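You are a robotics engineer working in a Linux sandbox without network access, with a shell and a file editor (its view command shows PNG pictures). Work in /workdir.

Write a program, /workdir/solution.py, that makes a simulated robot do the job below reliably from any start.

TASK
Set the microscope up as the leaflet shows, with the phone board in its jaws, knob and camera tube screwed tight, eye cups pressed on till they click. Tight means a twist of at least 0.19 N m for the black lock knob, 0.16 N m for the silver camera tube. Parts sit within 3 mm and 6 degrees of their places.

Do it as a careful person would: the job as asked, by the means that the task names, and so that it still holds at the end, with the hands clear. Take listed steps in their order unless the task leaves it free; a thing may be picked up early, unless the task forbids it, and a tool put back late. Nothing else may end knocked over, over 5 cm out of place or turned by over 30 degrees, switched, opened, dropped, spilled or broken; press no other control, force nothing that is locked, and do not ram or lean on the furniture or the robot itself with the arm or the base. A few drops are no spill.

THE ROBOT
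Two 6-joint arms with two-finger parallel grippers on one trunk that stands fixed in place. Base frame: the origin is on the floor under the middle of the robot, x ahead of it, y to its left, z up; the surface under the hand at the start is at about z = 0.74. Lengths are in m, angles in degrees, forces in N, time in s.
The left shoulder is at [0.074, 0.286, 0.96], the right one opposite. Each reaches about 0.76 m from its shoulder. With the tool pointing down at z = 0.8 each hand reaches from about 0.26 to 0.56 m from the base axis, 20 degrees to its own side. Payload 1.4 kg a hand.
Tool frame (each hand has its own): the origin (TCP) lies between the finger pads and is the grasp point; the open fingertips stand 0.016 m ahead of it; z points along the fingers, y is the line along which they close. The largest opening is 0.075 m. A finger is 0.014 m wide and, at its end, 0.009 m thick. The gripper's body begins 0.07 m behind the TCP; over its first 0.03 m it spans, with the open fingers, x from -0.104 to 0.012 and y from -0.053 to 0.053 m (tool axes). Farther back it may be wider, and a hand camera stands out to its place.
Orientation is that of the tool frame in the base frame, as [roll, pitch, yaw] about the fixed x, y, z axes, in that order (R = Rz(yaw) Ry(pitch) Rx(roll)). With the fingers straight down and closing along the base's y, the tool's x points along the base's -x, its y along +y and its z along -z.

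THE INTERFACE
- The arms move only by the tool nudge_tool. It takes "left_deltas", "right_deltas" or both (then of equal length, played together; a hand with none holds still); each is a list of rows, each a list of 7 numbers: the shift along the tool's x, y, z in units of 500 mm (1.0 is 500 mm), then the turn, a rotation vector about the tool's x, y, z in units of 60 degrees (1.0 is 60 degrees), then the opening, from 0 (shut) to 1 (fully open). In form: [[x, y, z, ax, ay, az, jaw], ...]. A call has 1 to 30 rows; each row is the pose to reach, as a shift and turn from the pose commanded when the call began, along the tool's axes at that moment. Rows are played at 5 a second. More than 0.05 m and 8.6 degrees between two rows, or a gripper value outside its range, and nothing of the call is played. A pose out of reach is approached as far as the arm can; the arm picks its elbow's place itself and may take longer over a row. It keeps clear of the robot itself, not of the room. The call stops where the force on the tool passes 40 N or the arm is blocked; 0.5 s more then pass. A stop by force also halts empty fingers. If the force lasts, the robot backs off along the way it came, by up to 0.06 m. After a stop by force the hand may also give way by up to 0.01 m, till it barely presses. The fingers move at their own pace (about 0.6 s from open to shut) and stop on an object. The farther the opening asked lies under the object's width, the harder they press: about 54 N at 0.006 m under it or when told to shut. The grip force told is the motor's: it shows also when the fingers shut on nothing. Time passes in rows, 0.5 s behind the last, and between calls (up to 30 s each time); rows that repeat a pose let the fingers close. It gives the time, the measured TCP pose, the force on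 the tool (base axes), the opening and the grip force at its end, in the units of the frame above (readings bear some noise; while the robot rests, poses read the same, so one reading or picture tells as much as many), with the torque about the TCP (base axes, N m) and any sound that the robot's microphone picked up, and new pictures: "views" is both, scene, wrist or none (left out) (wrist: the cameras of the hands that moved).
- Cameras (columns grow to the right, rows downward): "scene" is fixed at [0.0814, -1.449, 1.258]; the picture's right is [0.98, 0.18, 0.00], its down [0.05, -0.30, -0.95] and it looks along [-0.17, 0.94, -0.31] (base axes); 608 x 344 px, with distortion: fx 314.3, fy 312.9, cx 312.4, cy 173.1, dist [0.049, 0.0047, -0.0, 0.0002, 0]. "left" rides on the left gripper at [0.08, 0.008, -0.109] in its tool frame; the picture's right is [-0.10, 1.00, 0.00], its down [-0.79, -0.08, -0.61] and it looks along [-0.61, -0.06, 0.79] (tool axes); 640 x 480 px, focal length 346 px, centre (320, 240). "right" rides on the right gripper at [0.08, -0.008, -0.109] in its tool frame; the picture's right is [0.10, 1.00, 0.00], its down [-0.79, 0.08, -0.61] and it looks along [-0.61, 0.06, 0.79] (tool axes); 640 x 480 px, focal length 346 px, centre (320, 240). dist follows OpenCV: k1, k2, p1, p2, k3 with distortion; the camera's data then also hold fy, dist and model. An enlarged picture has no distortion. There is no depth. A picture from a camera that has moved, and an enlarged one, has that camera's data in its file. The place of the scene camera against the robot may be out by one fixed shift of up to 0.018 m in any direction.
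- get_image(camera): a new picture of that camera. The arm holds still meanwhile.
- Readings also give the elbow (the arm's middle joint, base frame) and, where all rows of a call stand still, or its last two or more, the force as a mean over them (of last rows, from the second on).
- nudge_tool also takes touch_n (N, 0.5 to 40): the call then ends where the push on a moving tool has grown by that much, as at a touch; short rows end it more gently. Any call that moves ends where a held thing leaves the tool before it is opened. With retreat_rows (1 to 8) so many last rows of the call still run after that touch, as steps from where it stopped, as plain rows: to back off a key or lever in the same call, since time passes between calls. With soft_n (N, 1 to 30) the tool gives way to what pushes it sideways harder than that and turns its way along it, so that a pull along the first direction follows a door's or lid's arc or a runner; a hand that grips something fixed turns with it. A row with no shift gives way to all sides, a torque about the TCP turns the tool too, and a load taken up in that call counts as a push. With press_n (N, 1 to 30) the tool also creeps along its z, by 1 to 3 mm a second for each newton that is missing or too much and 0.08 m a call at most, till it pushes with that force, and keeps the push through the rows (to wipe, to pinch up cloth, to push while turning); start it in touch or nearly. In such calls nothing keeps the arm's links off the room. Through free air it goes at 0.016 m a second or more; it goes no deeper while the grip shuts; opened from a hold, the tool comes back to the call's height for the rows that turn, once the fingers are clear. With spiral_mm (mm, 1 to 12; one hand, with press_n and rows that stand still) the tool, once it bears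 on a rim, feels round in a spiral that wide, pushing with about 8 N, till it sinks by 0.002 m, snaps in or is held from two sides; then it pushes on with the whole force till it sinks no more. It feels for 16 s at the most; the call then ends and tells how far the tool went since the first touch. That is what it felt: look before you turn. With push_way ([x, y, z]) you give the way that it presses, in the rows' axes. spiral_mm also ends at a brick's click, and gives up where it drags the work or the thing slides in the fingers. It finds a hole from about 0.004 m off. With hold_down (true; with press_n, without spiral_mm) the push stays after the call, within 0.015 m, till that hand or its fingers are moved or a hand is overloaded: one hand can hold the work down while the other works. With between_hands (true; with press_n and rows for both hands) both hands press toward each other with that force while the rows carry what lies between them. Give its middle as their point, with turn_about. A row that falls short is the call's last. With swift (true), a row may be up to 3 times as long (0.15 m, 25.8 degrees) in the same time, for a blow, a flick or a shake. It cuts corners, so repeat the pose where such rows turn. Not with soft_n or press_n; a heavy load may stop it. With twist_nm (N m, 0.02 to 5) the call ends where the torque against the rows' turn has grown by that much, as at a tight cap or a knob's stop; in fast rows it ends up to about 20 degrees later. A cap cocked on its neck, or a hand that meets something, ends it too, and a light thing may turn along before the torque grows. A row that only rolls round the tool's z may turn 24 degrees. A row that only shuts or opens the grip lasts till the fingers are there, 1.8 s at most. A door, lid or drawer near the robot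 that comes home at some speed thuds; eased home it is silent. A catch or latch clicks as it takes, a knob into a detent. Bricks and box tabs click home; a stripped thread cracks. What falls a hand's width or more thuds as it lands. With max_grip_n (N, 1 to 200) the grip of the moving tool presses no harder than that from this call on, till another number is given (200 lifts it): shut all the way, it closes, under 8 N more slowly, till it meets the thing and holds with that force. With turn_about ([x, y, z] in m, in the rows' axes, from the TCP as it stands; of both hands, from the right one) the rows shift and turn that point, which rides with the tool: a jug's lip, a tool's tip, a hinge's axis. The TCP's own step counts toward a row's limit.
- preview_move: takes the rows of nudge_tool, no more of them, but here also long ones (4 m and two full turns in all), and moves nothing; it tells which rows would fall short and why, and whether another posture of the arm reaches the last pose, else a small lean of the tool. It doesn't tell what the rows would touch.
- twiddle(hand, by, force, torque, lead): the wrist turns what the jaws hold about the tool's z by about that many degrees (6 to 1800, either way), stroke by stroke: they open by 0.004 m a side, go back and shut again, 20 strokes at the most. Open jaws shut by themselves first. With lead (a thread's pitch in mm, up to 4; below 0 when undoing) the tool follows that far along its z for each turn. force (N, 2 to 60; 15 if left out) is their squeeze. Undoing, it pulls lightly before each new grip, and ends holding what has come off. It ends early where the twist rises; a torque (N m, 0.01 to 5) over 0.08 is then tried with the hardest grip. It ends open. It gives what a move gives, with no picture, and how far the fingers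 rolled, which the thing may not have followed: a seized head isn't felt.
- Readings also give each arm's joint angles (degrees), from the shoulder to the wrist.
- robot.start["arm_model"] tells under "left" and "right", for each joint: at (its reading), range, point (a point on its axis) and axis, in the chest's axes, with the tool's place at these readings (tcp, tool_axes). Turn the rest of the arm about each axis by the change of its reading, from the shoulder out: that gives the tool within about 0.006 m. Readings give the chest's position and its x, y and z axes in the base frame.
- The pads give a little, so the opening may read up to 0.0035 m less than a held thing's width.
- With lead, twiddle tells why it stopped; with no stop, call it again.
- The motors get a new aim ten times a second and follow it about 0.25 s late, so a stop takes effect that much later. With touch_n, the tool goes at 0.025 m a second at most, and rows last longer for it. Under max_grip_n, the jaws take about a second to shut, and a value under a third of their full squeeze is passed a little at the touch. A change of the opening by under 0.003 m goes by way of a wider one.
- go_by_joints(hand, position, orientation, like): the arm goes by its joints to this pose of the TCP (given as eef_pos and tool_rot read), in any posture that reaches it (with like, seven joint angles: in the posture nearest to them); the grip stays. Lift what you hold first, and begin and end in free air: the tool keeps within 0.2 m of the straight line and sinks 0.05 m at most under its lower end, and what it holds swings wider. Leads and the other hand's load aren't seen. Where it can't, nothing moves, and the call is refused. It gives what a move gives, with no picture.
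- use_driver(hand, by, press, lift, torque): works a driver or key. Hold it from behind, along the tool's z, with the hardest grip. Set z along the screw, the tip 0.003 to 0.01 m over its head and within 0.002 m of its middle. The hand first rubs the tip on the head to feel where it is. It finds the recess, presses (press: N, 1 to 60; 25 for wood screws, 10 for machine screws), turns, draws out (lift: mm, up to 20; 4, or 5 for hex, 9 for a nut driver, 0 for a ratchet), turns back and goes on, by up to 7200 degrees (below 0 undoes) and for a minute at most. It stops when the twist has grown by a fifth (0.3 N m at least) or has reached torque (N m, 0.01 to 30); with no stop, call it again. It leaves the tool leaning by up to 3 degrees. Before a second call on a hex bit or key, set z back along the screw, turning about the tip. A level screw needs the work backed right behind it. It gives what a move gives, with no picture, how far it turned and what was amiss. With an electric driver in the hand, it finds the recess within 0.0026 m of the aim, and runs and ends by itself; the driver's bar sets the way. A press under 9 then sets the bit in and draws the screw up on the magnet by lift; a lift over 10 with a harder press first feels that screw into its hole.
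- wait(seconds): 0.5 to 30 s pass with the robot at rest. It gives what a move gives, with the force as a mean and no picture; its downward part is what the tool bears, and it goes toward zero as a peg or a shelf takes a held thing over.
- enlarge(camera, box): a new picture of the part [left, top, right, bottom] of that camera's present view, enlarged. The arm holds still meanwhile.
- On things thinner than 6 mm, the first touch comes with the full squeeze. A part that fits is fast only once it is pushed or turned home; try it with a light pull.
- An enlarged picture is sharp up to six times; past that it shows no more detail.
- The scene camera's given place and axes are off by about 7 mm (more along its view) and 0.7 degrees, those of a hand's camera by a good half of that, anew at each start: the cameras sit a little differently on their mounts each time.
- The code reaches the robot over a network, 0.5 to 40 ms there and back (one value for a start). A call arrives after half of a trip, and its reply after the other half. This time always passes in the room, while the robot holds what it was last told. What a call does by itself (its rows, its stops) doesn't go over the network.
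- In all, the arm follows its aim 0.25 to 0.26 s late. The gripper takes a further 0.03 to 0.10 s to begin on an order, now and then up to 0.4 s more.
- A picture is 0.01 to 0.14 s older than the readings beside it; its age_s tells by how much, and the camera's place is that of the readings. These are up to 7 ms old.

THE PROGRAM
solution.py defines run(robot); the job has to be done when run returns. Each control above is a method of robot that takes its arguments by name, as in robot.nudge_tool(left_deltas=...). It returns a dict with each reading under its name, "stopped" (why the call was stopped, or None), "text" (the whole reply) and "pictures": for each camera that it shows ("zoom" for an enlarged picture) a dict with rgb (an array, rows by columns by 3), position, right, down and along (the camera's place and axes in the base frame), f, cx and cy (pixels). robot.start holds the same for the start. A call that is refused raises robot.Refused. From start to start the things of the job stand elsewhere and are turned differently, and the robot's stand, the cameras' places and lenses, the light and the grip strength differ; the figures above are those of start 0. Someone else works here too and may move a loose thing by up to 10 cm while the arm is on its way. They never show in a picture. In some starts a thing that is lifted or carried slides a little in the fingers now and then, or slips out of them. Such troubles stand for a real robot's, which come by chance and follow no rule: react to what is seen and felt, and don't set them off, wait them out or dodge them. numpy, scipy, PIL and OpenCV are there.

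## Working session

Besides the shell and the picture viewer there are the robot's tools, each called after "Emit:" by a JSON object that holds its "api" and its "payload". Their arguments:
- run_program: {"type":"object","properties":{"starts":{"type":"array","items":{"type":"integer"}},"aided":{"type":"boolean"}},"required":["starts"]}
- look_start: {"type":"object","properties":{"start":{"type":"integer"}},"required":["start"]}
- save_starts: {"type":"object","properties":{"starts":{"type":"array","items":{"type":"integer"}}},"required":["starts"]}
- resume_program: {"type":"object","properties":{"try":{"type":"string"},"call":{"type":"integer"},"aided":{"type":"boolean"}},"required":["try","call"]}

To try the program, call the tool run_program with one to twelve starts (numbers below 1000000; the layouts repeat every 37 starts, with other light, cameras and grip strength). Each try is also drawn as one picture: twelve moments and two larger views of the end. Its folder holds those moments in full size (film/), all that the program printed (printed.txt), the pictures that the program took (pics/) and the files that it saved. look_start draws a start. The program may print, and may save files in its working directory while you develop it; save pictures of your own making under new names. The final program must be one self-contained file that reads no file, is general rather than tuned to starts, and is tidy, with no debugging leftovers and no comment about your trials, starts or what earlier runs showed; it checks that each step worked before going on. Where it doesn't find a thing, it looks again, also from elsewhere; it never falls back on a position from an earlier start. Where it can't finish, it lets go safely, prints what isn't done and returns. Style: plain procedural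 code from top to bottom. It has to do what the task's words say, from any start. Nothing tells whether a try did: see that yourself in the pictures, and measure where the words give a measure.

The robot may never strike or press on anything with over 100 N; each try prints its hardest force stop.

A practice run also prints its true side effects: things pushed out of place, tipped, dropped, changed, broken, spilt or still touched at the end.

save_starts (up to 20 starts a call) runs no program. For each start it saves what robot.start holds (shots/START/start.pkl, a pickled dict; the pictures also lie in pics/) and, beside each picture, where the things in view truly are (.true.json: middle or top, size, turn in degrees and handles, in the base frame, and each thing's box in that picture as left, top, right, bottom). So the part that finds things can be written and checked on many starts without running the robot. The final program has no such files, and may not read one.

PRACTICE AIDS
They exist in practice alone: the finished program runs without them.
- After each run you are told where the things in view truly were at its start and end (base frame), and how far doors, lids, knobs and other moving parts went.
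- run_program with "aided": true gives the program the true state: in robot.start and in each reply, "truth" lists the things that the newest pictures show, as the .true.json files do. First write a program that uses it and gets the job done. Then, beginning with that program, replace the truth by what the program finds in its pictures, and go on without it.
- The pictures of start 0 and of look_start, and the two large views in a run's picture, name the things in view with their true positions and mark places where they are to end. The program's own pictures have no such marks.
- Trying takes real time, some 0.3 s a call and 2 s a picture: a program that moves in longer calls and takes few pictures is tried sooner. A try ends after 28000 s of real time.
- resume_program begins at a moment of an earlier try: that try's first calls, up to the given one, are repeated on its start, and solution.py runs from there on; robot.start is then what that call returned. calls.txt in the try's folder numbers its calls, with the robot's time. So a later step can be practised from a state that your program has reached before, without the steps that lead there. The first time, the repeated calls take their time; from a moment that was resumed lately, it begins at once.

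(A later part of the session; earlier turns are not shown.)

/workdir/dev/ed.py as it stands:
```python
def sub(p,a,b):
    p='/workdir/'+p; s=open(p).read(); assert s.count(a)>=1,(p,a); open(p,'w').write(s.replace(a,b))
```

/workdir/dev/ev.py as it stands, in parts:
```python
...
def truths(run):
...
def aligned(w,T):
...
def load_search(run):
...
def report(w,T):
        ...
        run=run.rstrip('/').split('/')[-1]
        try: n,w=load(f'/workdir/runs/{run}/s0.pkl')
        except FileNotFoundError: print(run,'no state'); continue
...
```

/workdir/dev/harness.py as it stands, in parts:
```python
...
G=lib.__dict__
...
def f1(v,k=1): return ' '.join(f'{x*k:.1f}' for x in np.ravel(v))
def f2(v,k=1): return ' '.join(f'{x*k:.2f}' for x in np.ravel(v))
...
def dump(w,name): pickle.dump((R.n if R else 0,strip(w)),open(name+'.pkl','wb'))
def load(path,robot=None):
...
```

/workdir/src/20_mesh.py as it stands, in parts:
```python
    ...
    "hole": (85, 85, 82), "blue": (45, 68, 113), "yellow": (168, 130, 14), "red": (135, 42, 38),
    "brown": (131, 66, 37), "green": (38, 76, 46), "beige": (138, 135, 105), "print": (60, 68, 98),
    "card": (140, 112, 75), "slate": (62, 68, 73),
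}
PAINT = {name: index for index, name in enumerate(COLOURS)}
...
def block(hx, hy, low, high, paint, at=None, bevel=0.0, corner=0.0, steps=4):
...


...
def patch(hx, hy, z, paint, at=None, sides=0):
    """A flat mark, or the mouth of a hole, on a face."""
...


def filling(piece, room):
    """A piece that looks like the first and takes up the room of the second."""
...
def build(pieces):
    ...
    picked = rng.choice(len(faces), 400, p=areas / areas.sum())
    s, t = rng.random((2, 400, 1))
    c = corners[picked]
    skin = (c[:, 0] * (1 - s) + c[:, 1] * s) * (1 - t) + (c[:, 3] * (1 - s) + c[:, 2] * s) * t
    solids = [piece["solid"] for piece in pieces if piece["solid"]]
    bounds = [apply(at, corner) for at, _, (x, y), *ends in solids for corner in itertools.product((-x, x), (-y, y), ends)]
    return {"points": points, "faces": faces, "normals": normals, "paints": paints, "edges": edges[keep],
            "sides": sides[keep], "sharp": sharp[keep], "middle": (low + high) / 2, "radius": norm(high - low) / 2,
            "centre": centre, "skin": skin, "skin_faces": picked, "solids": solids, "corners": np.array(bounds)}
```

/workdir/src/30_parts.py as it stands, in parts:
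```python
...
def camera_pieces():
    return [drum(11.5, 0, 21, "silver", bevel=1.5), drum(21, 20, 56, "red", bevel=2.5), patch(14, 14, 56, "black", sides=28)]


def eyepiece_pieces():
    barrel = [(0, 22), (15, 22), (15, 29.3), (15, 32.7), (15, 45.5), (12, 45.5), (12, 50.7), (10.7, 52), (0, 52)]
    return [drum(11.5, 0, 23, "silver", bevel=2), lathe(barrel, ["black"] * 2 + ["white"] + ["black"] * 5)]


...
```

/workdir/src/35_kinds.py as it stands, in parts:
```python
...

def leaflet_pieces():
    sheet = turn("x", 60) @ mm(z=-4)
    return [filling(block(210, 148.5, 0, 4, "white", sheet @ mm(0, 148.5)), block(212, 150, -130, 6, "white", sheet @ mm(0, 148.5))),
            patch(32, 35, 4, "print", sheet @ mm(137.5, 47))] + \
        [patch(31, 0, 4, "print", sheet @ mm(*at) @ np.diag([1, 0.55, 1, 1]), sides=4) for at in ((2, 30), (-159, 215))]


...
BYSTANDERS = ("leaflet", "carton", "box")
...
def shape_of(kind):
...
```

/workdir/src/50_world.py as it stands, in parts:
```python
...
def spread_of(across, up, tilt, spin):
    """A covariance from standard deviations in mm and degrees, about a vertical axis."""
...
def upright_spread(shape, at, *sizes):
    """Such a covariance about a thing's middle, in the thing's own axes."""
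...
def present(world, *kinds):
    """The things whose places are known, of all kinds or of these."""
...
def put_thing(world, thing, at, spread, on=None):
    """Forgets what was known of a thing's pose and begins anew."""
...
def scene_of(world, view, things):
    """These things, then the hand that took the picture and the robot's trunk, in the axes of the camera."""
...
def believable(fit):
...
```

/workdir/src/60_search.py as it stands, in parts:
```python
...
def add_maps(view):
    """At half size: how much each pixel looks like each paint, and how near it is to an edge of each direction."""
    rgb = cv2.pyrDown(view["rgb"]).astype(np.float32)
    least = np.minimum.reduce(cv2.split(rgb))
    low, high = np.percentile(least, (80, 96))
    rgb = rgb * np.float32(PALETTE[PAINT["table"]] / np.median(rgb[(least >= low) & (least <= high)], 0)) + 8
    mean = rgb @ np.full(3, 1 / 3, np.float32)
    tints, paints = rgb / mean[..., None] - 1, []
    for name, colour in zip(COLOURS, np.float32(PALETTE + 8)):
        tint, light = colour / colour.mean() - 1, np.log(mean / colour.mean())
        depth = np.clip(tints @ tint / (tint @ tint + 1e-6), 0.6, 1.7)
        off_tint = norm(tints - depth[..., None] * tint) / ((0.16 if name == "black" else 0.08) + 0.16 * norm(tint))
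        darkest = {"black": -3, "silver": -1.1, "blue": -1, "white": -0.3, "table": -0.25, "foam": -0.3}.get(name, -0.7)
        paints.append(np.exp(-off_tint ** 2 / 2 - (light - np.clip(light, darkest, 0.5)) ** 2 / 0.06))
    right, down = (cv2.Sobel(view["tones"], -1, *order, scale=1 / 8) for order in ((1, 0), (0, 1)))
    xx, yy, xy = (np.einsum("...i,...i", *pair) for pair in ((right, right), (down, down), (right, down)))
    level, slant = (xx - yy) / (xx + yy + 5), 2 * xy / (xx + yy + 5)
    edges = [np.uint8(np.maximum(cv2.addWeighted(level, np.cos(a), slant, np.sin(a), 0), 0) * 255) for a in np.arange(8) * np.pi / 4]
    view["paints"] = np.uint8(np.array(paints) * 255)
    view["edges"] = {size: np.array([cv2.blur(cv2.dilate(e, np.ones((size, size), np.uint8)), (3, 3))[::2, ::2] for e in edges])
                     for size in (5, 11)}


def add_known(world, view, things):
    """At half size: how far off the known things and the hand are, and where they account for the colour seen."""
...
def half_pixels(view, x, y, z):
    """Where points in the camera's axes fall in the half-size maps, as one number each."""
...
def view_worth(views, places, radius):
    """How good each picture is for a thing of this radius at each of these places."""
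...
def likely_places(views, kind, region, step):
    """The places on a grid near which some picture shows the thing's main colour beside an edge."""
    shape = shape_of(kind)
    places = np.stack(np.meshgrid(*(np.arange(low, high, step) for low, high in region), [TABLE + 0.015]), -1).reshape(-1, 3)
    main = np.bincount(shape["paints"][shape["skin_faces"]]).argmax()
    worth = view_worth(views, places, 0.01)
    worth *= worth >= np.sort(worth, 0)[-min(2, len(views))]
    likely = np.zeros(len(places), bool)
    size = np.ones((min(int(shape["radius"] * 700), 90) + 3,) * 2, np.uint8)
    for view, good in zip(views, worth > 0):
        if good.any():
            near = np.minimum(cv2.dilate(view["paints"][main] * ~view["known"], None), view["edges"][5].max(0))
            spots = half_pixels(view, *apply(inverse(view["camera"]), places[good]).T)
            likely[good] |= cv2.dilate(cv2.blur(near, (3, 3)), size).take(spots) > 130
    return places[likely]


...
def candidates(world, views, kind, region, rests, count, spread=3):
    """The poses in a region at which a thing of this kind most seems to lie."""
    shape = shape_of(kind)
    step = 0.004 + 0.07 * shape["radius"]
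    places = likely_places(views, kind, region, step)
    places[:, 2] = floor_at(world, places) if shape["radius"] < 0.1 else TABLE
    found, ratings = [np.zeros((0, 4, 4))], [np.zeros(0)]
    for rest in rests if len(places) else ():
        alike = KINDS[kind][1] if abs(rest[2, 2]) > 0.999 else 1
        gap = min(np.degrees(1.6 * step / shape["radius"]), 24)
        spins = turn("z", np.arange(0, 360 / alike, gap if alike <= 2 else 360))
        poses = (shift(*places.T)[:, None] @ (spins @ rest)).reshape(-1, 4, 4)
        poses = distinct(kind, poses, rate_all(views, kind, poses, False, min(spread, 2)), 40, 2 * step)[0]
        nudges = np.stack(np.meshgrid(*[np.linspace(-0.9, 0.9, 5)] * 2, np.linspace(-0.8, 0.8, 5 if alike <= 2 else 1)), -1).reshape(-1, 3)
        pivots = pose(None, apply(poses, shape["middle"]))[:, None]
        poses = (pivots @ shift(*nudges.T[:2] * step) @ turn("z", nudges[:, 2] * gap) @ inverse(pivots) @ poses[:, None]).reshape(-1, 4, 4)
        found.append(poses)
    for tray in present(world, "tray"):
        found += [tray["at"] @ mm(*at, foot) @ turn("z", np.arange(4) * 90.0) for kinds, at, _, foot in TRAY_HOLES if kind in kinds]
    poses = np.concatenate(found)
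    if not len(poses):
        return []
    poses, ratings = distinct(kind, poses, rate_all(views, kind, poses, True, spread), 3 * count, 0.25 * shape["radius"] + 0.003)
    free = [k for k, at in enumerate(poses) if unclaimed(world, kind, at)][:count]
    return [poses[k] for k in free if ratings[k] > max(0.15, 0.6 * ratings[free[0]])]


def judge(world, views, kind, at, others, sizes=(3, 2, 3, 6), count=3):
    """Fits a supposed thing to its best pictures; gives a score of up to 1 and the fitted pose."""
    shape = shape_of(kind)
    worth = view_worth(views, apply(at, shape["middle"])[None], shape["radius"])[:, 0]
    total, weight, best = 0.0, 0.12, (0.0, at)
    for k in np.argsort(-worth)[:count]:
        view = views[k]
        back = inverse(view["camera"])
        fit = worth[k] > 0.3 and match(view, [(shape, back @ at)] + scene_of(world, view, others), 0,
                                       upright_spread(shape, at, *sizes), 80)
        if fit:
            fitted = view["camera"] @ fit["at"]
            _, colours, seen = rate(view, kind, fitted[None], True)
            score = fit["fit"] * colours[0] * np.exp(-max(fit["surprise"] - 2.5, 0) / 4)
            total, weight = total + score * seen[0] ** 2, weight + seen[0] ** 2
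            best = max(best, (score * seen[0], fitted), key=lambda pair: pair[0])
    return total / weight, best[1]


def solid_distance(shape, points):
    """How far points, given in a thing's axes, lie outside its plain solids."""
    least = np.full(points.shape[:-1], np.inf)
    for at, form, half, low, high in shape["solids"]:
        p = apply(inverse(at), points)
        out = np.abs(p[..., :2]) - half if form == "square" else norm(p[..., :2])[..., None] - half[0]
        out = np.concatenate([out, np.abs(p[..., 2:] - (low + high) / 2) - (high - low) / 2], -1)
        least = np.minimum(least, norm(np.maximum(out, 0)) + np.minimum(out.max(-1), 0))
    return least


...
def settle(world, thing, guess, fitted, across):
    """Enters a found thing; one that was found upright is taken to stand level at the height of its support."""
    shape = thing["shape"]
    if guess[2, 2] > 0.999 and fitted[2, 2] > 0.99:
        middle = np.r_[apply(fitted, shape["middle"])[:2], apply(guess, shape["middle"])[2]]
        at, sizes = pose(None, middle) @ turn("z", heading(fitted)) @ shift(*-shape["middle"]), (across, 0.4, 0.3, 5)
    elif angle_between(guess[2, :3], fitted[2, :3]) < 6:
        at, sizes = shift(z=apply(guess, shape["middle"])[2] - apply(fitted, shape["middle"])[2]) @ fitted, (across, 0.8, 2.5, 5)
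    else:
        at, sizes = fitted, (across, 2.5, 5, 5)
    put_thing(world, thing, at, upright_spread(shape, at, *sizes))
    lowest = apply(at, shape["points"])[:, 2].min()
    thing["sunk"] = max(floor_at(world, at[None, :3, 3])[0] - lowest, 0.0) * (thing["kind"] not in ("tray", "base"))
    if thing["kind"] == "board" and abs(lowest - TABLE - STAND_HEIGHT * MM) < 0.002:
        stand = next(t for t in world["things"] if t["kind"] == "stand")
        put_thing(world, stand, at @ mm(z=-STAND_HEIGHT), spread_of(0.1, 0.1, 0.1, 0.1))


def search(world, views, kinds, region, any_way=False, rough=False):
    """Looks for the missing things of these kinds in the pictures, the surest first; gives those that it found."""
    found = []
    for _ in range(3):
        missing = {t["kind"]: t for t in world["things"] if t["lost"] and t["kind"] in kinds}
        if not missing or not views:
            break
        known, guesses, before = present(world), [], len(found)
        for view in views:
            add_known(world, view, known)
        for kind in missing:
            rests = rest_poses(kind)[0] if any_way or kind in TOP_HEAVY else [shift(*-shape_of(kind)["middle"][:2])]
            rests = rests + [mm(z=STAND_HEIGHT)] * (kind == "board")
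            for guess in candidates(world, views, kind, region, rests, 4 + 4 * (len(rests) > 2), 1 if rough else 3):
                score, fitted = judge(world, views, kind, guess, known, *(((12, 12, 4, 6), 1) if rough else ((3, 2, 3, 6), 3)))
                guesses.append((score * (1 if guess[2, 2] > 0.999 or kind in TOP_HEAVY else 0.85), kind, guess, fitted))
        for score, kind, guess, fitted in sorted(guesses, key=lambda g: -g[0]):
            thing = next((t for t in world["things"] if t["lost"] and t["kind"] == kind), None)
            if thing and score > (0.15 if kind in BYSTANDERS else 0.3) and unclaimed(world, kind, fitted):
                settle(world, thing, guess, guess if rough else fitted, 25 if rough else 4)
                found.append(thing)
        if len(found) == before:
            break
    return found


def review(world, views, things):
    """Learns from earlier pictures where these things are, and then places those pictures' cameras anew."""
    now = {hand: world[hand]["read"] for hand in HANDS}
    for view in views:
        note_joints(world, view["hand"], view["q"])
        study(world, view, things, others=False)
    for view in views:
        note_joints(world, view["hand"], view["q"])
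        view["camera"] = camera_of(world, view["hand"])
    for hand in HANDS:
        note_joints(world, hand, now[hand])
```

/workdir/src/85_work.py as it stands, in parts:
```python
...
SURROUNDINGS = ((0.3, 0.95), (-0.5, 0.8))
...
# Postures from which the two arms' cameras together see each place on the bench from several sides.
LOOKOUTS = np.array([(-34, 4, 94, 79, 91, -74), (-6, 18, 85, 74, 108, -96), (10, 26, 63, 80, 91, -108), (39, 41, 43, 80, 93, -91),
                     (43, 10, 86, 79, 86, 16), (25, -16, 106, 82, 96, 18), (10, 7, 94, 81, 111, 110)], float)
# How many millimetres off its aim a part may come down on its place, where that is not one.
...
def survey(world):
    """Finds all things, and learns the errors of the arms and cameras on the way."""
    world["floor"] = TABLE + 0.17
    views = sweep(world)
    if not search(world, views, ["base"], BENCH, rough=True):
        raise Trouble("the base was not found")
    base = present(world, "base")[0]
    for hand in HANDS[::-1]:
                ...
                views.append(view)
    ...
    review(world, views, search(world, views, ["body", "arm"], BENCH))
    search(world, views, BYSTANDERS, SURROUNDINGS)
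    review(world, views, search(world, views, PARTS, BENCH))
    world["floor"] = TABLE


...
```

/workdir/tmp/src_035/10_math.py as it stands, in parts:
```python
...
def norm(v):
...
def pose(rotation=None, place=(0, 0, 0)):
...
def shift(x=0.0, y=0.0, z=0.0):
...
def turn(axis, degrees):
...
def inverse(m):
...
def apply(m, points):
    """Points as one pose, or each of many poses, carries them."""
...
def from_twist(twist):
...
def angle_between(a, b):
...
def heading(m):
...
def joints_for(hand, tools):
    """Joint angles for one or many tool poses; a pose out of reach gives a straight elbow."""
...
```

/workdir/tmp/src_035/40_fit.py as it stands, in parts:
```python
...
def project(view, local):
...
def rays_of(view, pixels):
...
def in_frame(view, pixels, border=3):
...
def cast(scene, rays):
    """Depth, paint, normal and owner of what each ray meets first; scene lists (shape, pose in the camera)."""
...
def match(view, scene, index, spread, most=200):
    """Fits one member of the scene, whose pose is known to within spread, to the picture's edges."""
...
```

View /workdir/tmp/a.png

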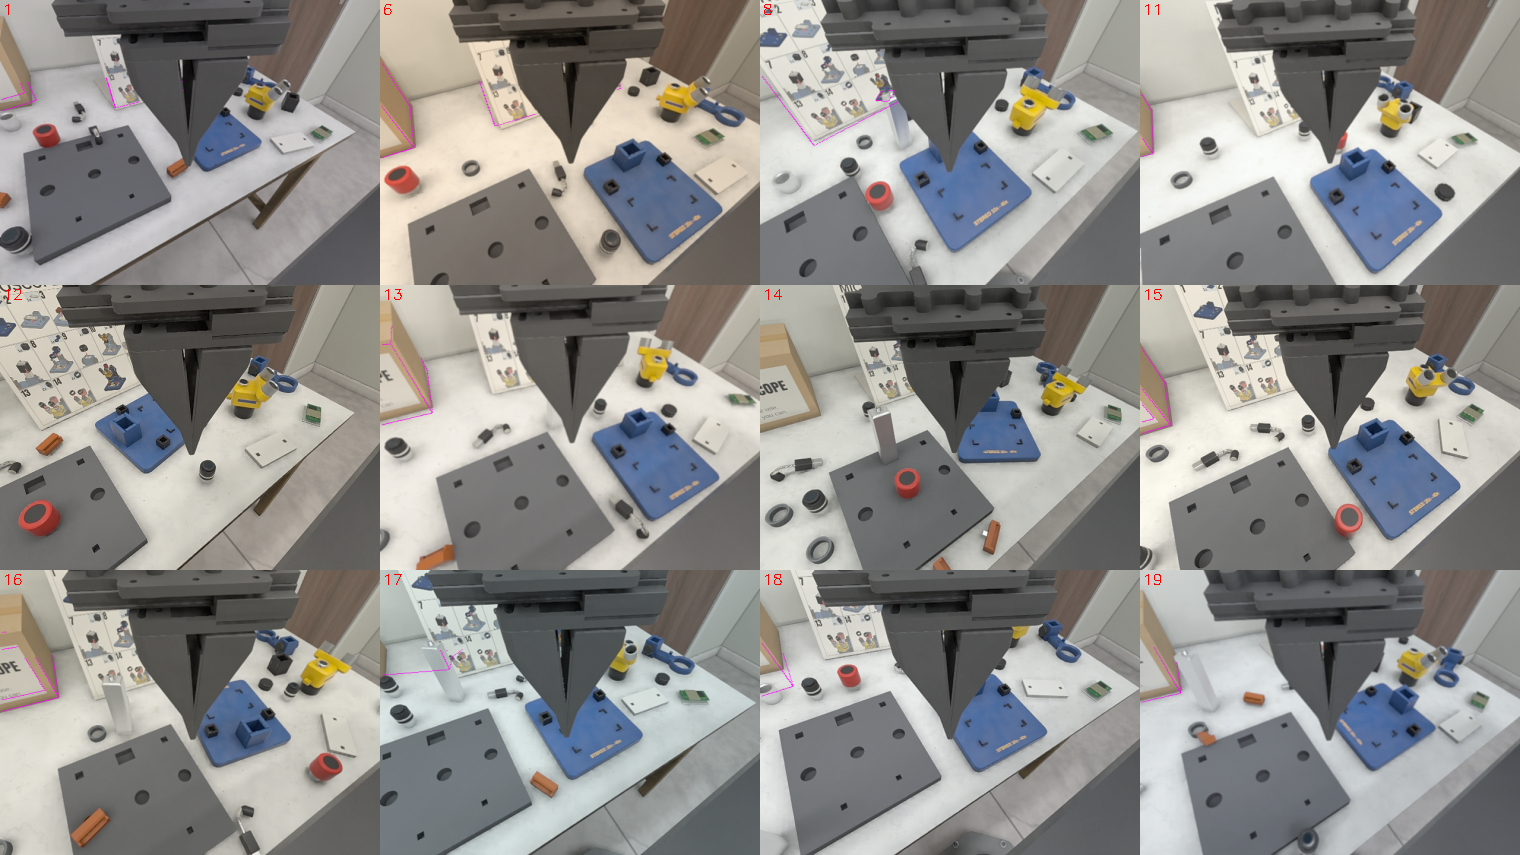

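```bash
cd /workdir; cat > tmp/t21.py <<'E'
import sys; sys.path.insert(0,'/workdir/dev')
from ev import *
from scipy.optimize import minimize
def warp(v,plane,U,V):
    P=np.stack([U,V,0*U],-1)*MM; l=apply(inverse(v['camera'])@plane,P.reshape(-1,3)).reshape(*U.shape,3); px=project(v,l)
    ok=in_frame(v,px)&(v['depth'].take(half_pixels(v,*np.moveaxis(l,-1,0)))>l[...,2]-.03)&(l[...,2]>0)
    return cv2.remap(v['g'],px.astype(np.float32),None,cv2.INTER_LINEAR),ok
out=[]
for s in (6,8,9,4):
    views,w=load_search(f'034_start{s}'); at=present(w,'leaflet')[0]['at']
    vs=[views[k] for k in (1,2,3,4,9,10)]
    for v in vs:
        add_known(w,v,present(w,'base','tray','body','arm')); g=np.log(v['rgb'].astype(np.float32).min(2)+20); v['g']=cv2.GaussianBlur(cv2.GaussianBlur(cv2.dilate(g,np.ones((41,41))),(0,0),10)-g,(0,0),1.5)
    U,V=np.meshgrid(np.arange(-180,180,3.),np.arange(280,10,-3.))
    def plane(p): return at@mm(0,p[0])@turn('z',p[1])@turn('x',p[2])
    def cost(p):
        I,O=map(np.array,zip(*(warp(v,plane(p),U,V) for v in vs))); n=O.sum(0); m=(I*O).sum(0)/np.maximum(n,1); k=O&(n>1)
        return ((I-m)**2)[k].sum()/(I[k].var()*(n-1)[n>1].sum())
    p=min(([d,a,60] for d in range(-90,50,10) for a in range(-12,13,4)),key=cost); r=minimize(cost,p,method='Nelder-Mead',options=dict(initial_simplex=p+np.vstack([[0,0,0],np.diag([5,2,2])]),xatol=.2,fatol=1e-3))
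    tr=present(w,'tray')[0]['at']; print(s,r.x,r.fun,f1(plane(r.x)[:2,3]-tr[:2,3],1e3),heading(plane(r.x)))
    U,V=np.meshgrid(np.arange(-300,300,1.),np.arange(330,-30,-1.))
    I,O=map(np.array,zip(*(warp(v,plane(r.x),U,V) for v in vs))); m=(I*O).sum(0)/np.maximum(O.sum(0),1)
    out.append(np.uint8(np.clip(255-m*200,0,255))); np.save(f'tmp/leaf{s}.npy',m)
cv2.imwrite('tmp/a.png',np.vstack([np.hstack(out[:2]),np.hstack(out[2:])]))
E
python tmp/t21.py
```

```text
6 [-27.7623  -8.3599  55.5336] 0.8071505369750102 522.5 -314.7 82.75982701522973
8 [-6.9046  6.0617 62.8045] 0.5692209507174726 436.7 -355.4 138.1018566765849
9 [-1.6861 10.4637 44.8993] 0.6965697842895446 525.8 -145.5 117.25651599840513
4 [41.4516 -2.0907 59.4276] 0.6337268264080391 444.7 -325.5 93.7160119757113
```

View /workdir/tmp/a.png

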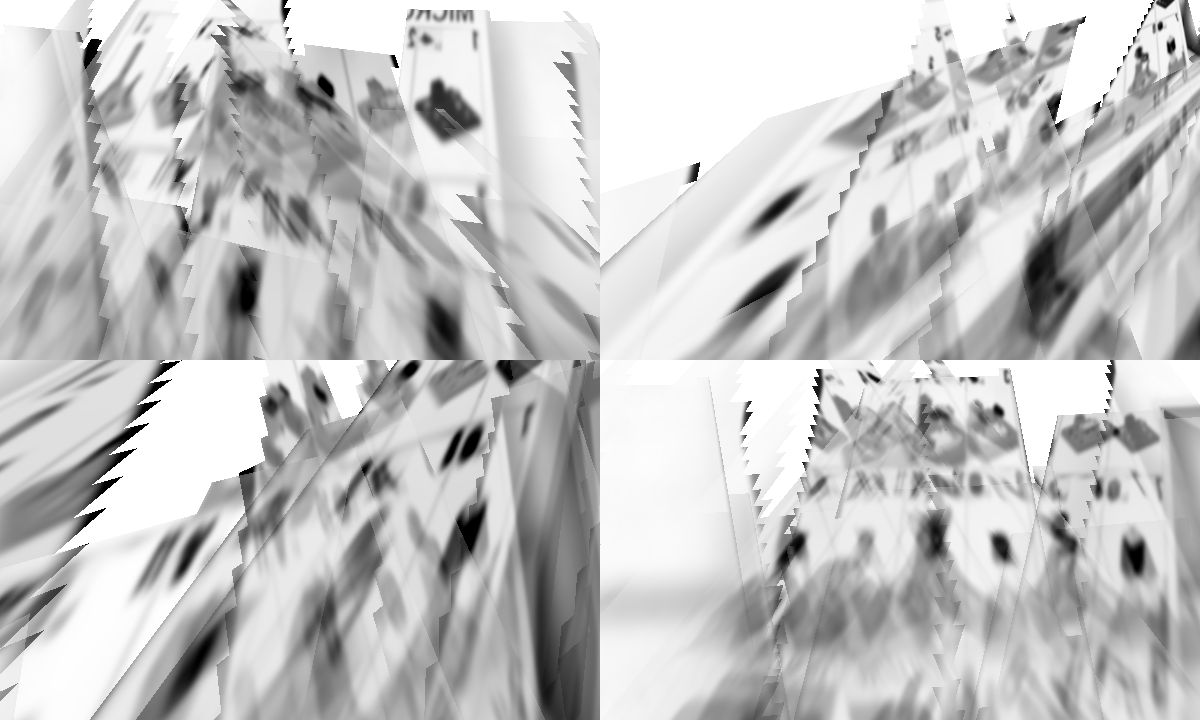

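```bash
cd /workdir; sed -i "s/at=present(w,'leaflet')\[0\]\['at'\]/tr=present(w,'tray')[0]['at']; at=shift(tr[0,3]+.28,tr[1,3]-.32,TABLE)@turn('z',-90)/; s/range(-90,50,10)/range(-60,50,8)/; s/range(-12,13,4)/range(-9,10,3)/" tmp/t21.py; python tmp/t21.py
```

```text
6 [-11.3455  -0.3125  60.4216] 0.21773729164155123 268.7 -320.0 -90.31250166208626
8 [11.5964  4.3533 60.9963] 0.09329622865718291 291.6 -320.0 -85.64666218699047
9 [-26.8313  -1.0292  60.9885] 0.1656286254029496 253.2 -320.0 -91.0291826127718
4 [13.3624  3.4658 59.8892] 0.10584190407484617 293.4 -320.0 -86.53422920586779
```

View /workdir/tmp/a.png

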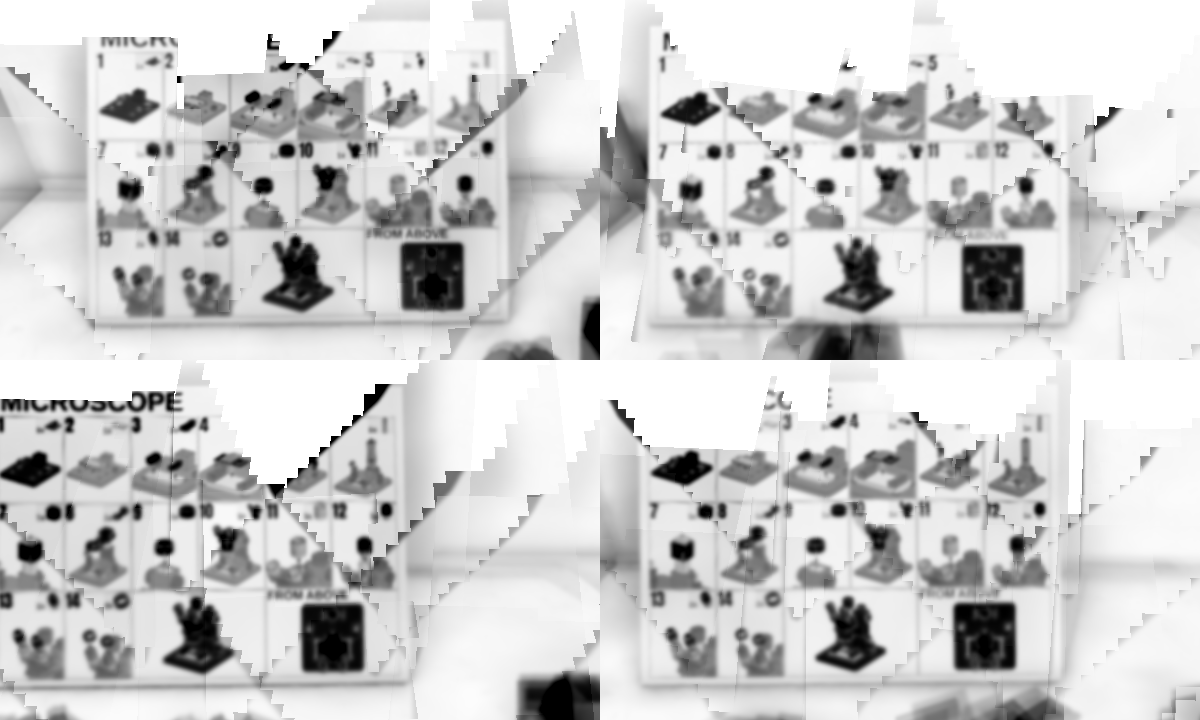

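```bash
cd /workdir; python - <<'E'
import numpy as np, cv2
ms=[np.load(f'tmp/leaf{s}.npy').astype(np.float32) for s in (6,8,9,4)]
t=ms[0][230:320,250:480]; A=[]
for m in ms:
    r=cv2.matchTemplate(m,t,cv2.TM_CCOEFF_NORMED); y,x=np.unravel_index(r.argmax(),r.shape)
    a=cv2.warpAffine(m,np.float32([[1,0,250-x],[0,1,230-y]]),(600,360)); A.append(np.where(a>0,a,np.nan))
m=np.nan_to_num(np.nanmedian(A,0),nan=.1)[52:322,86:506]
s=cv2.resize(cv2.GaussianBlur(m,(0,0),3),(28,18),interpolation=cv2.INTER_AREA)
d=np.clip(np.round((s-.12)/.11),0,9).astype(int)
rows=[''.join(map(str,r)) for r in d]
txt='LEAFLET_INK = """\n'+'\n'.join('    '+' '.join(rows[i:i+3]) for i in range(0,18,3))+'"""\n'
print(txt); open('tmp/ink.txt','w').write(txt)
E
python - <<'E'
import sys; sys.path.insert(0,'/workdir/dev')
from ed import sub
ink=open('/workdir/tmp/ink.txt').read()
sub('src/35_kinds.py','''def leaflet_pieces():
    sheet = turn("x", 60) @ mm(z=-4)
    return [filling(block(210, 148.5, 0, 4, "white", sheet @ mm(0, 148.5)), block(212, 150, -130, 6, "white", sheet @ mm(0, 148.5))),
            patch(32, 35, 4, "print", sheet @ mm(137.5, 47))] + \\
        [patch(31, 0, 4, "print", sheet @ mm(*at) @ np.diag([1, 0.55, 1, 1]), sides=4) for at in ((2, 30), (-159, 215))]
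''','''# How dark the leaflet's panels are, row by row from the top, in squares of 15 mm.
'''+ink+'''SHEET = turn("x", 60.5) @ mm(0, 156)


def leaflet_pieces():
    return [filling(block(210, 150, -4, 0, "white", SHEET), block(215, 156, -130, 4, "white", SHEET))]
''')
sub('src/20_mesh.py',''' "print": (60, 68, 98),''','')
sub('src/60_search.py','''def review(world''','''def find_leaflet(world, views):
    """Finds the leaflet, which stands at the back facing the robot, by the pattern of its panels."""
    ink = np.float32([list(row) for row in LEAFLET_INK.split()])
    cells = apply(SHEET, np.stack(np.meshgrid(np.arange(-202.5, 210, 15), np.arange(114.5, -148, -15), 0), -1).reshape(-1, 3) * MM)
    for view in views:
        add_known(world, view, present(world))
        light = np.log(cv2.pyrDown(view["rgb"]).min(2) + np.float32(20))
        view["ink"] = cv2.GaussianBlur(np.minimum(cv2.blur(cv2.dilate(light, np.ones((21, 21))), (15, 15)) - light, 1.1), (0, 0), 1.8)

    def likeness(spots, every):
        poses, due = shift(spots[:, 0], spots[:, 1], TABLE) @ turn("z", spots[:, 2]), ink.ravel()[::every]
        total = np.zeros(len(spots))
        for view in views:
            local = np.float32(inverse(view["camera"]) @ poses)
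            some = np.flatnonzero((local[:, 2, 3] > 0.15) & (norm(local[:, :2, 3]) < 1.2 * local[:, 2, 3]))
            x, y, z = np.moveaxis(local[some, :3, :3] @ np.float32(cells[::every].T) + local[some, :3, 3:], 1, 0)
            pixels = half_pixels(view, x, y, z)
            seen, dark = np.float32(view["depth"].take(pixels) > z), view["ink"].take(pixels)
            count = seen.sum(1, keepdims=True) + 1e-3
            a, b = ((v - (v * seen).sum(1, keepdims=True) / count) * seen for v in (dark, due))
            total[some] += np.maximum((a * b).sum(1) / (norm(a) * norm(b) + 1e-3), 0) ** 4 * count[:, 0] * every / ink.size
        return total

    def grid(*axes):
        return np.stack(np.meshgrid(*axes), -1).reshape(-1, 3)

    spots = grid(np.arange(0.48, 0.86, 0.014), np.arange(-0.45, 0.3, 0.016), np.arange(-102, -77, 6))
    for every, kept, size in ((3, 12, 0.5), (1, 1, 0.2)):
        spots = (spots[np.argsort(-likeness(spots, every))[:kept], None] + grid(*[(-1, 0, 1)] * 3) * [0.014, 0.016, 6] * size).reshape(-1, 3)
    scores = likeness(spots, 1)
    if scores.max() > 0.08:
        x, y, yaw = spots[scores.argmax()]
        leaflet = next(t for t in world["things"] if t["kind"] == "leaflet")
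        put_thing(world, leaflet, shift(x, y, TABLE) @ turn("z", yaw), spread_of(3, 0.1, 0.1, 1))
    return scores.max()


def review(world''')
E
cat > tmp/t22.py <<'E'
import sys; sys.path.insert(0,'/workdir/dev')
from ev import *
for run in sys.argv[1:]:
    views,w=load_search(run); tr=present(w,'tray')[0]['at']
    for t in present(w,*BYSTANDERS): t['lost']=True
    t0=time.time(); sc=find_leaflet(w,views)
    print(run,f2(sc),f'{time.time()-t0:.0f}s',*[(f1(t['at'][:2,3]-tr[:2,3],1e3),f1(heading(t['at']))) for t in present(w,'leaflet')])
E
python tmp/t22.py 038_start{1,6,8,11,12,13} > tmp/o1.txt & python tmp/t22.py 038_start{14,15,16,17,18,19} 034_start{6,8}; wait; cat tmp/o1.txt
```

```text
LEAFLET_INK = """
    0101331112201430012100101110 0000111011101100001000010110 0013101110132201232011100210
    0489524441356425552145202320 0366213322433443242244114541 0000110001123233332100012321
    1101641134201641034201231142 0000110231000013210000010110 1043012631043005720021002510
    1066013531032003530022401420 1233024541133014442445523451 2444222321134111211454424431
    1401442133001340001124554100 0100110011002884000019999200 0133212220000894000018999200
    0045412352002797100008999200 0035511553016786100008899200 1124421443111231111113333111"""

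038_start14 3.22 5s ('267.0 -257.3', '-91.2')
038_start15 2.75 4s ('290.5 -238.4', '-93.0')
038_start16 3.97 4s ('267.5 -189.6', '-90.0')
038_start17 2.01 4s ('261.3 -258.8', '-91.2')
038_start18 1.93 4s ('275.7 -211.2', '-99.0')
038_start19 3.12 5s ('278.3 -383.0', '-84.0')
034_start6 3.72 4s ('267.7 -316.0', '-90.0')
034_start8 2.91 4s ('287.7 -278.4', '-85.2')
038_start1 3.42 5s ('207.5 -318.3', '-88.8')
038_start6 2.60 5s ('267.0 -319.0', '-91.2')
038_start8 1.81 4s ('285.9 -278.0', '-85.8')
038_start11 2.87 4s ('272.7 -336.8', '-85.2')
038_start12 3.09 5s ('262.1 -241.0', '-82.8')
038_start13 2.86 4s ('271.4 -256.3', '-97.2')<stdin>:7: RuntimeWarning: All-NaN slice encountered
```

```bash
cd /workdir; python - <<'E'
import sys; sys.path.insert(0,'/workdir/dev')
from ed import sub
sub('src/60_search.py','''    if scores.max() > 0.08:
        x, y, yaw''','''    if scores.max() > 0.4:
        x, y, yaw''')
sub('src/60_search.py','''    return scores.max()
''','')
sub('src/85_work.py','''    search(world, views, BYSTANDERS, SURROUNDINGS)
''','''    find_leaflet(world, views)
    search(world, views, ["carton", "box"], SURROUNDINGS)
''')
sub('src/60_search.py','''        spins = turn("z", np.arange(0, 360 / alike, gap if alike <= 2 else 360))
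''','''        spins = turn("z", np.array([-90.0]) if kind in BYSTANDERS else np.arange(0, 360 / alike, gap if alike <= 2 else 360))
''')
sub('src/20_mesh.py','''"card": (140, 112, 75), "slate": (62, 68, 73),''','''"card": (140, 112, 75), "slate": (62, 68, 73), "glass": (40, 44, 48),''')
sub('src/60_search.py','''    right, down = (cv2.Sobel(view["tones"], -1, *order, scale=1 / 8)''','''    paints[PAINT["glass"]] = np.max([paints[PAINT[name]] for name in ("glass", "black", "silver")], 0)
    right, down = (cv2.Sobel(view["tones"], -1, *order, scale=1 / 8)''')
sub('src/30_parts.py','''["black"] * 2 + ["white"] + ["black"] * 5)''','''["black"] * 2 + ["white"] + ["black"] * 4 + ["glass"])''')
sub('src/30_parts.py','''patch(14, 14, 56, "black", sides=28)''','''patch(14, 14, 56, "glass", sides=28)''')
E
cat > tmp/t23.py <<'E'
"""redo bystanders, cache"""
import sys; sys.path.insert(0,'/workdir/dev')
from ev import *
for run in sys.argv[1:]:
    views,w=load_search(run); tr=present(w,'tray')[0]['at']
    for t in present(w,*BYSTANDERS): t['lost']=True
    find_leaflet(w,views); t0=time.time(); search(w,views,['carton','box'],SURROUNDINGS)
    print(run,f'{time.time()-t0:.0f}s',*[(t['kind'],f1(t['at'][:2,3]-tr[:2,3],1e3),f1(heading(t['at']))) for t in present(w,'carton','box')])
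    f=sorted(glob.glob(f'/workdir/runs/{run}/search*.pkl'),key=os.path.getmtime)[0]; m=os.path.getmtime(f)
    pickle.dump(([{k:v[k] for k in('rgb','camera','f','centre','size','hand','width','q')} for v in views],w),open(f,'wb')); os.utime(f,(m,m))
E
python tmp/t23.py 038_start{1,6,8,11,12,13} 034_start{0,3,4,5} > tmp/o1.txt & python tmp/t23.py 038_start{14,15,16,17,18,19} 034_start{7,9,10}; wait; cat tmp/o1.txt
```

```text
038_start14 5s ('box', '100.2 421.6', '-88.1')
038_start15 2s ('carton', '414.3 235.1', '-92.5') ('box', '87.4 410.9', '-90.6')
038_start16 2s ('carton', '413.5 238.3', '-92.1') ('box', '87.2 413.8', '-90.1')
038_start17 2s ('box', '112.1 413.7', '-91.5')
038_start18 3s ('box', '92.9 414.4', '-91.2')
038_start19 2s ('carton', '402.6 189.6', '-93.5') ('box', '91.0 415.8', '-91.9')
034_start7 2s ('carton', '410.7 247.6', '-91.3') ('box', '98.0 424.4', '-86.6')
034_start9 2s ('carton', '425.2 211.2', '-95.1') ('box', '127.4 416.5', '-91.1')
034_start10 2s ('carton', '418.2 225.9', '-93.3') ('box', '108.6 418.2', '-89.8')
038_start1 4s ('box', '120.4 409.5', '-91.6')
038_start6 2s ('carton', '423.4 226.2', '-93.5') ('box', '100.5 411.6', '-92.3')
038_start8 2s ('carton', '415.7 235.6', '-92.5') ('box', '89.8 414.5', '-91.7')
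038_start11 2s ('carton', '419.8 231.3', '-93.1') ('box', '99.7 413.3', '-102.5')
038_start12 2s ('carton', '439.3 229.7', '-89.2') ('box', '120.8 402.5', '-90.4')
038_start13 2s ('carton', '410.2 184.9', '-94.8') ('box', '94.7 413.9', '-91.2')
034_start0 2s ('carton', '414.8 229.8', '-92.5') ('box', '108.8 422.3', '-88.3')
034_start3 2s ('carton', '412.1 234.4', '-92.1') ('box', '103.9 422.8', '-88.9')
034_start4 2s ('carton', '412.1 233.8', '-92.0') ('box', '91.9 414.7', '-90.0')
034_start5 2s ('carton', '414.6 235.1', '-92.5') ('box', '116.0 423.3', '-87.5')
```

```bash
cd /workdir; python - <<'E'
import sys; sys.path.insert(0,'/workdir/dev')
from lib import *
T=shift(.42,.36,1.05)@turn('z',8)@turn('y',180-38); print(joints_for('left',T),T[:3,2],T[:3,0])
from ed import sub
s=open('/workdir/src/60_search.py').read()
a=s.index('def judge('); b=s.index('def solid_distance(')
s=s[:a]+'''def colour_match(view, shape, scene):
    """For the first member of a scene: how well its colours are there and end at its rim, and its share in sight."""
    corners = project(view, apply(scene[0][1], shape["points"]))
    middle, half = (corners.max(0) + corners.min(0)) / 2, np.ptp(corners, axis=0) * 0.66 + 2
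    rays = rays_of(view, np.stack(np.meshgrid(*np.linspace(middle - half, middle + half, 32).T), -1)).reshape(-1, 3)
    depth, paint = cast(scene[:1], rays)[:2]
    pixels, inside = half_pixels(view, *rays.T), np.isfinite(depth)
    if not inside.any():
        return 0.0, 0.0
    clear = view["depth"].take(pixels) > np.where(inside, depth, depth[inside].mean()) - 0.012
    ring = (cv2.dilate(np.uint8(inside).reshape(32, 32), None, iterations=3).ravel() > inside) & clear & ~view["known"].take(pixels)
    paints = view["paints"].reshape(len(COLOURS), -1)[:, pixels] / 255
    main = np.bincount(paint[inside]).argmax()
    spilt = (paints[main] * (1 - paints[PAINT["table"]]))[ring].sum() / (ring.sum() + 20) * (PALETTE[main].min() < 140)
    own = paints[paint, np.arange(len(paint))][inside & clear]
    return own.sum() / (len(own) + 1) * (1 - spilt) ** 2, len(own) / inside.sum()


def judge(world, views, kind, at, others, sizes, count):
    """Fits a supposed thing to its best pictures in turn; gives a score of up to 1 and the fitted pose."""
    shape = shape_of(kind)
    worth = view_worth(views, apply(at, shape["middle"])[None], shape["radius"])[:, 0]
    spread, shake = upright_spread(shape, at, *sizes), upright_spread(shape, at, 1.5, 1.5, 0.4, 0.4)
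    total, weight = 0.0, 0.12
    for k in np.argsort(-worth)[:min(count, (worth > 0.3).sum())]:
        view = views[k]
        scene = scene_of(world, view, others)
        fit = match(view, [(shape, inverse(view["camera"]) @ at)] + scene, 0, spread + shake, 80)
        if fit:
            colours, seen = colour_match(view, shape, [(shape, fit["at"])])
            total += fit["fit"] * colours * np.exp(-max(fit["surprise"] - 2.5, 0) / 4) * seen ** 2
            weight += seen ** 2
            if believable(fit):
                at = at @ from_twist(spread @ np.linalg.solve(spread + shake, fit["moved"]))
                spread = spread - spread @ np.linalg.solve(np.eye(6) + fit["information"] @ (spread + shake), fit["information"]) @ spread
            if weight > 1 and total < 0.15 * weight:
                break
    return total / weight, at


'''+s[b:]
s=s.replace('''def colour_match(view, shape, scene):
    """For the first member of a scene: how''','''def colour_match(view, shape, at):
    """For a thing at this pose in the camera's axes: how''').replace('apply(scene[0][1], shape["points"])','apply(at, shape["points"])').replace('cast(scene[:1], rays)','cast([(shape, at)], rays)').replace('colour_match(view, shape, [(shape, fit["at"])])','colour_match(view, shape, fit["at"])')
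s=s.replace('((3, 2, 3, 6), 3)))','((3, 1.5, 4, 6), 4)))')
open('/workdir/src/60_search.py','w').write(s)
E
cat > tmp/t10.py <<'E'
import sys; sys.path.insert(0,'/workdir/dev')
from ev import *
args=sys.argv[1:]; kinds=PARTS
if not args[0][0].isdigit(): kinds=tuple(args.pop(0).split(','))
for run in args:
    views,w=load_search(run); w1=load(f'/workdir/runs/{run}/s0.pkl')[1]; T=aligned(w1,truths(run))
    if kinds is not PARTS:
        for t,u in zip(w['things'],w1['things']):
            if t['kind'] in PARTS+('stand',) and t['kind'] not in kinds and t['lost']: t.update(at=u['at'],lost=u['lost'])
    log=[]; j=G['judge']
    def jj(w,views,kind,at,*a):
        r=j(w,views,kind,at,*a); m=apply(r[1],shape_of(kind)['middle'])
        log.append((kind,r[0],m,angle_between(r[1][:3,2],UP))); return r
    G['judge']=jj; t0=time.time()
    found=G['search'](w,views,kinds,BENCH); G['judge']=j; t1=time.time()
    if kinds is PARTS: review(w,views,found); w['floor']=TABLE; pickle.dump((49,w),open(f'/workdir/tmp/w{run.split("start")[1]}.pkl','wb'))
    s=''
    for kind in kinds:
        U=[u for u in T if u['kind']==kind]; L=[l for l in log if l[0]==kind]
        good=lambda l,u:norm(l[2]-u['centre'])<.015 and abs(l[3]-u['tilt'])<10
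        tr=[max([l[1] for l in L if good(l,u)]+[0]) for u in U]
        fa=max([l for l in L if not any(good(l,u) for u in U) and (len(U)>(kind in PAIRS) or any(norm(l[2]-u['centre'])<.02 for u in U))]+[(0,0,np.zeros(3),0)],key=lambda l:l[1])
        if min(tr+[1])<.45 or fa[1]>.75*min(tr+[1]): s+=f" {kind} {'/'.join(f'{x:.2f}'[1:] for x in tr)}|{f'{fa[1]:.2f}'[1:]}"+(f"@{fa[2][0]:.2f},{fa[2][1]:.2f},{fa[3]:.0f}" if fa[1]>.25 else '')
    print(run.split('start')[1],f'{t1-t0:.0f}s',report(w,truths(run)).replace('LOST carton',''),'||',s,flush=True)
E
python tmp/t10.py 038_start{1,6,8,11,12,13} > tmp/o1.txt & python tmp/t10.py 038_start{14,15,16,17,18,19}; wait; cat tmp/o1.txt
```

```text
[-9.7954 -3.6514 97.598  48.067  88.8948 -1.4149] [ 0.6097  0.0857 -0.788 ] [-0.7803 -0.1097 -0.6157]
14 43s ; LOST camera; cup? d 93.1 43.0 0.4 dyaw 6 tilt 0/0 at 464.6 263.5 ||  lamp .54/.62|.43@0.59,-0.20,90 arm .00|.00 body .00|.00 camera .29|.00
15 30s jaw? d -228.9 488.4 0.1 dyaw 141 tilt 0/0 at 216.1 416.6 ||  jaw .56|.47@0.45,-0.07,95 arm .00|.00 body .00|.00 camera .43|.00 cup .39/.45|.12
16 40s LOST jaw ||  jaw .41/.09|.34@0.37,0.44,41 board .42|.00 lamp .48/.34|.25@0.41,0.44,86 arm .00|.00 body .00|.00 cup .37/.39|.27@0.41,0.12,0
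17 33s  ||  jaw .56/.59|.47@0.31,0.08,84 arm .00|.00 body .00|.00 cup .42/.47|.09
18 31s  ||  jaw .44/.44|.37@0.39,0.38,95 arm .00|.00 body .00|.00 cup .47/.42|.06
19 35s LOST jaw ||  jaw .27/.54|.35@0.57,0.07,27 arm .00|.00 body .00|.00 eyepiece .31/.55|.16 cup .32/.34|.07
1 59s ; LOST lamp ||  jaw .00/.46|.49@0.42,-0.04,18 board .43|.00 lamp .47/.22|.25 arm .00|.00 body .00|.00 eyepiece .42/.49|.02 cup .43/.38|.11
6 38s  ||  jaw .35/.37|.33@0.21,0.42,42 arm .00|.00 body .00|.00 eyepiece .35/.45|.00 cup .44/.37|.06
8 34s  ||  jaw .37/.58|.42@0.36,0.48,43 lamp .42/.46|.35@0.22,0.28,90 arm .00|.00 body .00|.00 camera .43|.00 cup .38/.41|.06
11 28s  ||  jaw .44/.55|.37@0.32,0.40,48 lamp .45/.45|.29@0.40,0.34,90 arm .00|.00 body .00|.00 cup .43/.40|.07
12 33s LOST camera; LOST cup ||  jaw .45/.62|.30@0.60,0.19,37 arm .00|.00 body .00|.00 camera .25|.00 cup .00/.48|.09
13 28s  ||  jaw .43/.47|.35@0.26,0.33,42 lamp .40/.47|.27@0.49,0.11,89 arm .00|.00 body .00|.00 camera .41|.00 cup .33/.35|.06
```

```bash
cd /workdir; python - <<'E'
import sys; sys.path.insert(0,'/workdir/dev')
from ed import sub
s=open('/workdir/src/60_search.py').read()
a=s.index('def colour_match('); b=s.index('def judge(')
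s=s[:a]+'''def colour_match(view, shape, at):
    """For a thing at this pose in the camera's axes: how well its colours are there and end at its rim, and its share in sight."""
    corners = project(view, apply(at, shape["points"]))
    step = max(2.0, np.ptp(corners, axis=0).max() / 26)
    pixels = np.stack(np.meshgrid(*map(np.arange, corners.min(0) - 4 * step, corners.max(0) + 5 * step, [step] * 2)), -1)
    rays = rays_of(view, pixels)
    depth, paint = (v.reshape(rays.shape[:2]) for v in cast([(shape, at)], rays.reshape(-1, 3))[:2])
    spots, inside = half_pixels(view, *np.moveaxis(rays, -1, 0)), np.isfinite(depth)
    clear = view["depth"].take(spots) > np.minimum(depth, apply(at, shape["middle"])[2] + 9 * inside) - 0.005
    near, far = (cv2.dilate(np.uint8(inside), None, iterations=n) for n in (1, 3))
    ring = spots[(far > near) & clear & ~view["known"].take(spots)]
    spilt = view["paints"][shape["main"]].take(ring) / 255 @ (1 - view["paints"][PAINT["silver"]].take(ring) / 255) / (len(ring) + 20)
    weights = (inside & clear) * (0.1 + (cv2.erode(np.uint8(paint), None) == cv2.dilate(np.uint8(paint), None)))
    own = (view["paints"].take(paint * view["depth"].size + spots) * weights).sum() / 255 / (weights.sum() + 0.5)
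    return own * (1 - spilt) ** 2, (inside & clear).sum() / (inside.sum() + 1)


'''+s[b:]
s=s.replace('''    main = np.bincount(shape["paints"][shape["skin_faces"]]).argmax()
''','').replace('view["paints"][main] * ~','view["paints"][shape["main"]] * ~')
open('/workdir/src/60_search.py','w').write(s)
sub('src/20_mesh.py','"skin_faces": picked','"main": np.bincount(paints[picked]).argmax()')
sub('src/85_work.py','''LOOKOUTS = np.array([(-34, 4, 94, 79, 91, -74), (-6, 18, 85, 74, 108, -96), (10, 26, 63, 80, 91, -108), (39, 41, 43, 80, 93, -91),
                     (43, 10, 86, 79, 86, 16), (25, -16, 106, 82, 96, 18), (10, 7, 94, 81, 111, 110)], float)''',
'''LOOKOUTS = np.array([(-10, -4, 98, 48, 90, 0), (-34, 4, 94, 79, 91, -74), (-6, 18, 85, 74, 108, -96), (10, 26, 63, 80, 91, -108),
                     (39, 41, 43, 80, 93, -91), (43, 10, 86, 79, 86, 16), (25, -16, 106, 82, 96, 18), (10, 7, 94, 81, 111, 110)], float)''')
E
sed -i "s/for kind in kinds:/for kind in set(kinds)-{'arm','body'}:/" tmp/t10.py; grep -n skin_faces src/*.py dev/*.py
python tmp/t10.py 038_start{1,6,8,11,12,13} > tmp/o1.txt & python tmp/t10.py 038_start{14,15,16,17,18,19}; wait; cat tmp/o1.txt
```

```text
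14 41s ; cup? d 93.1 43.0 0.3 dyaw 5 tilt 0/0 at 464.4 263.4 ||  lamp .63/.68|.50@0.59,-0.20,90
15 29s jaw? d -229.1 488.3 0.1 dyaw 141 tilt 0/0 at 216.0 416.8 ||  jaw .66|.58@0.45,-0.07,95
16 29s jaw d 0.5 0.2 1.7 dyaw -1 tilt 7/0 at 312.4 201.7 ||  jaw .54/.24|.51@0.31,0.20,18 lamp .55/.41|.30@0.20,0.01,90
17 35s  ||  jaw .65/.69|.58@0.31,0.08,84
18 32s  ||  jaw .51/.52|.44@0.39,0.38,95
19 31s jaw d -1.4 -0.2 -3.3 dyaw 16 tilt 27/35 at 503.1 183.0 ||  cup .48/.53|.37@0.63,-0.53,5 eyepiece .43/.64|.20 jaw .35/.63|.43@0.57,0.07,27
1 59s ; LOST lamp ||  lamp .53/.27|.30@0.59,0.08,65 jaw .00/.59|.60@0.42,-0.04,18
6 30s  ||  jaw .43/.38|.41@0.21,0.42,42
8 31s  ||  lamp .47/.56|.40@0.22,0.28,90 jaw .49/.68|.51@0.36,0.48,43 column .43|.00
11 30s  ||  jaw .54/.63|.45@0.32,0.40,48
12 33s LOST cup ||  cup .00/.69|.31@0.64,-0.30,4
13 30s  ||  jaw .55/.56|.44@0.26,0.33,42
```

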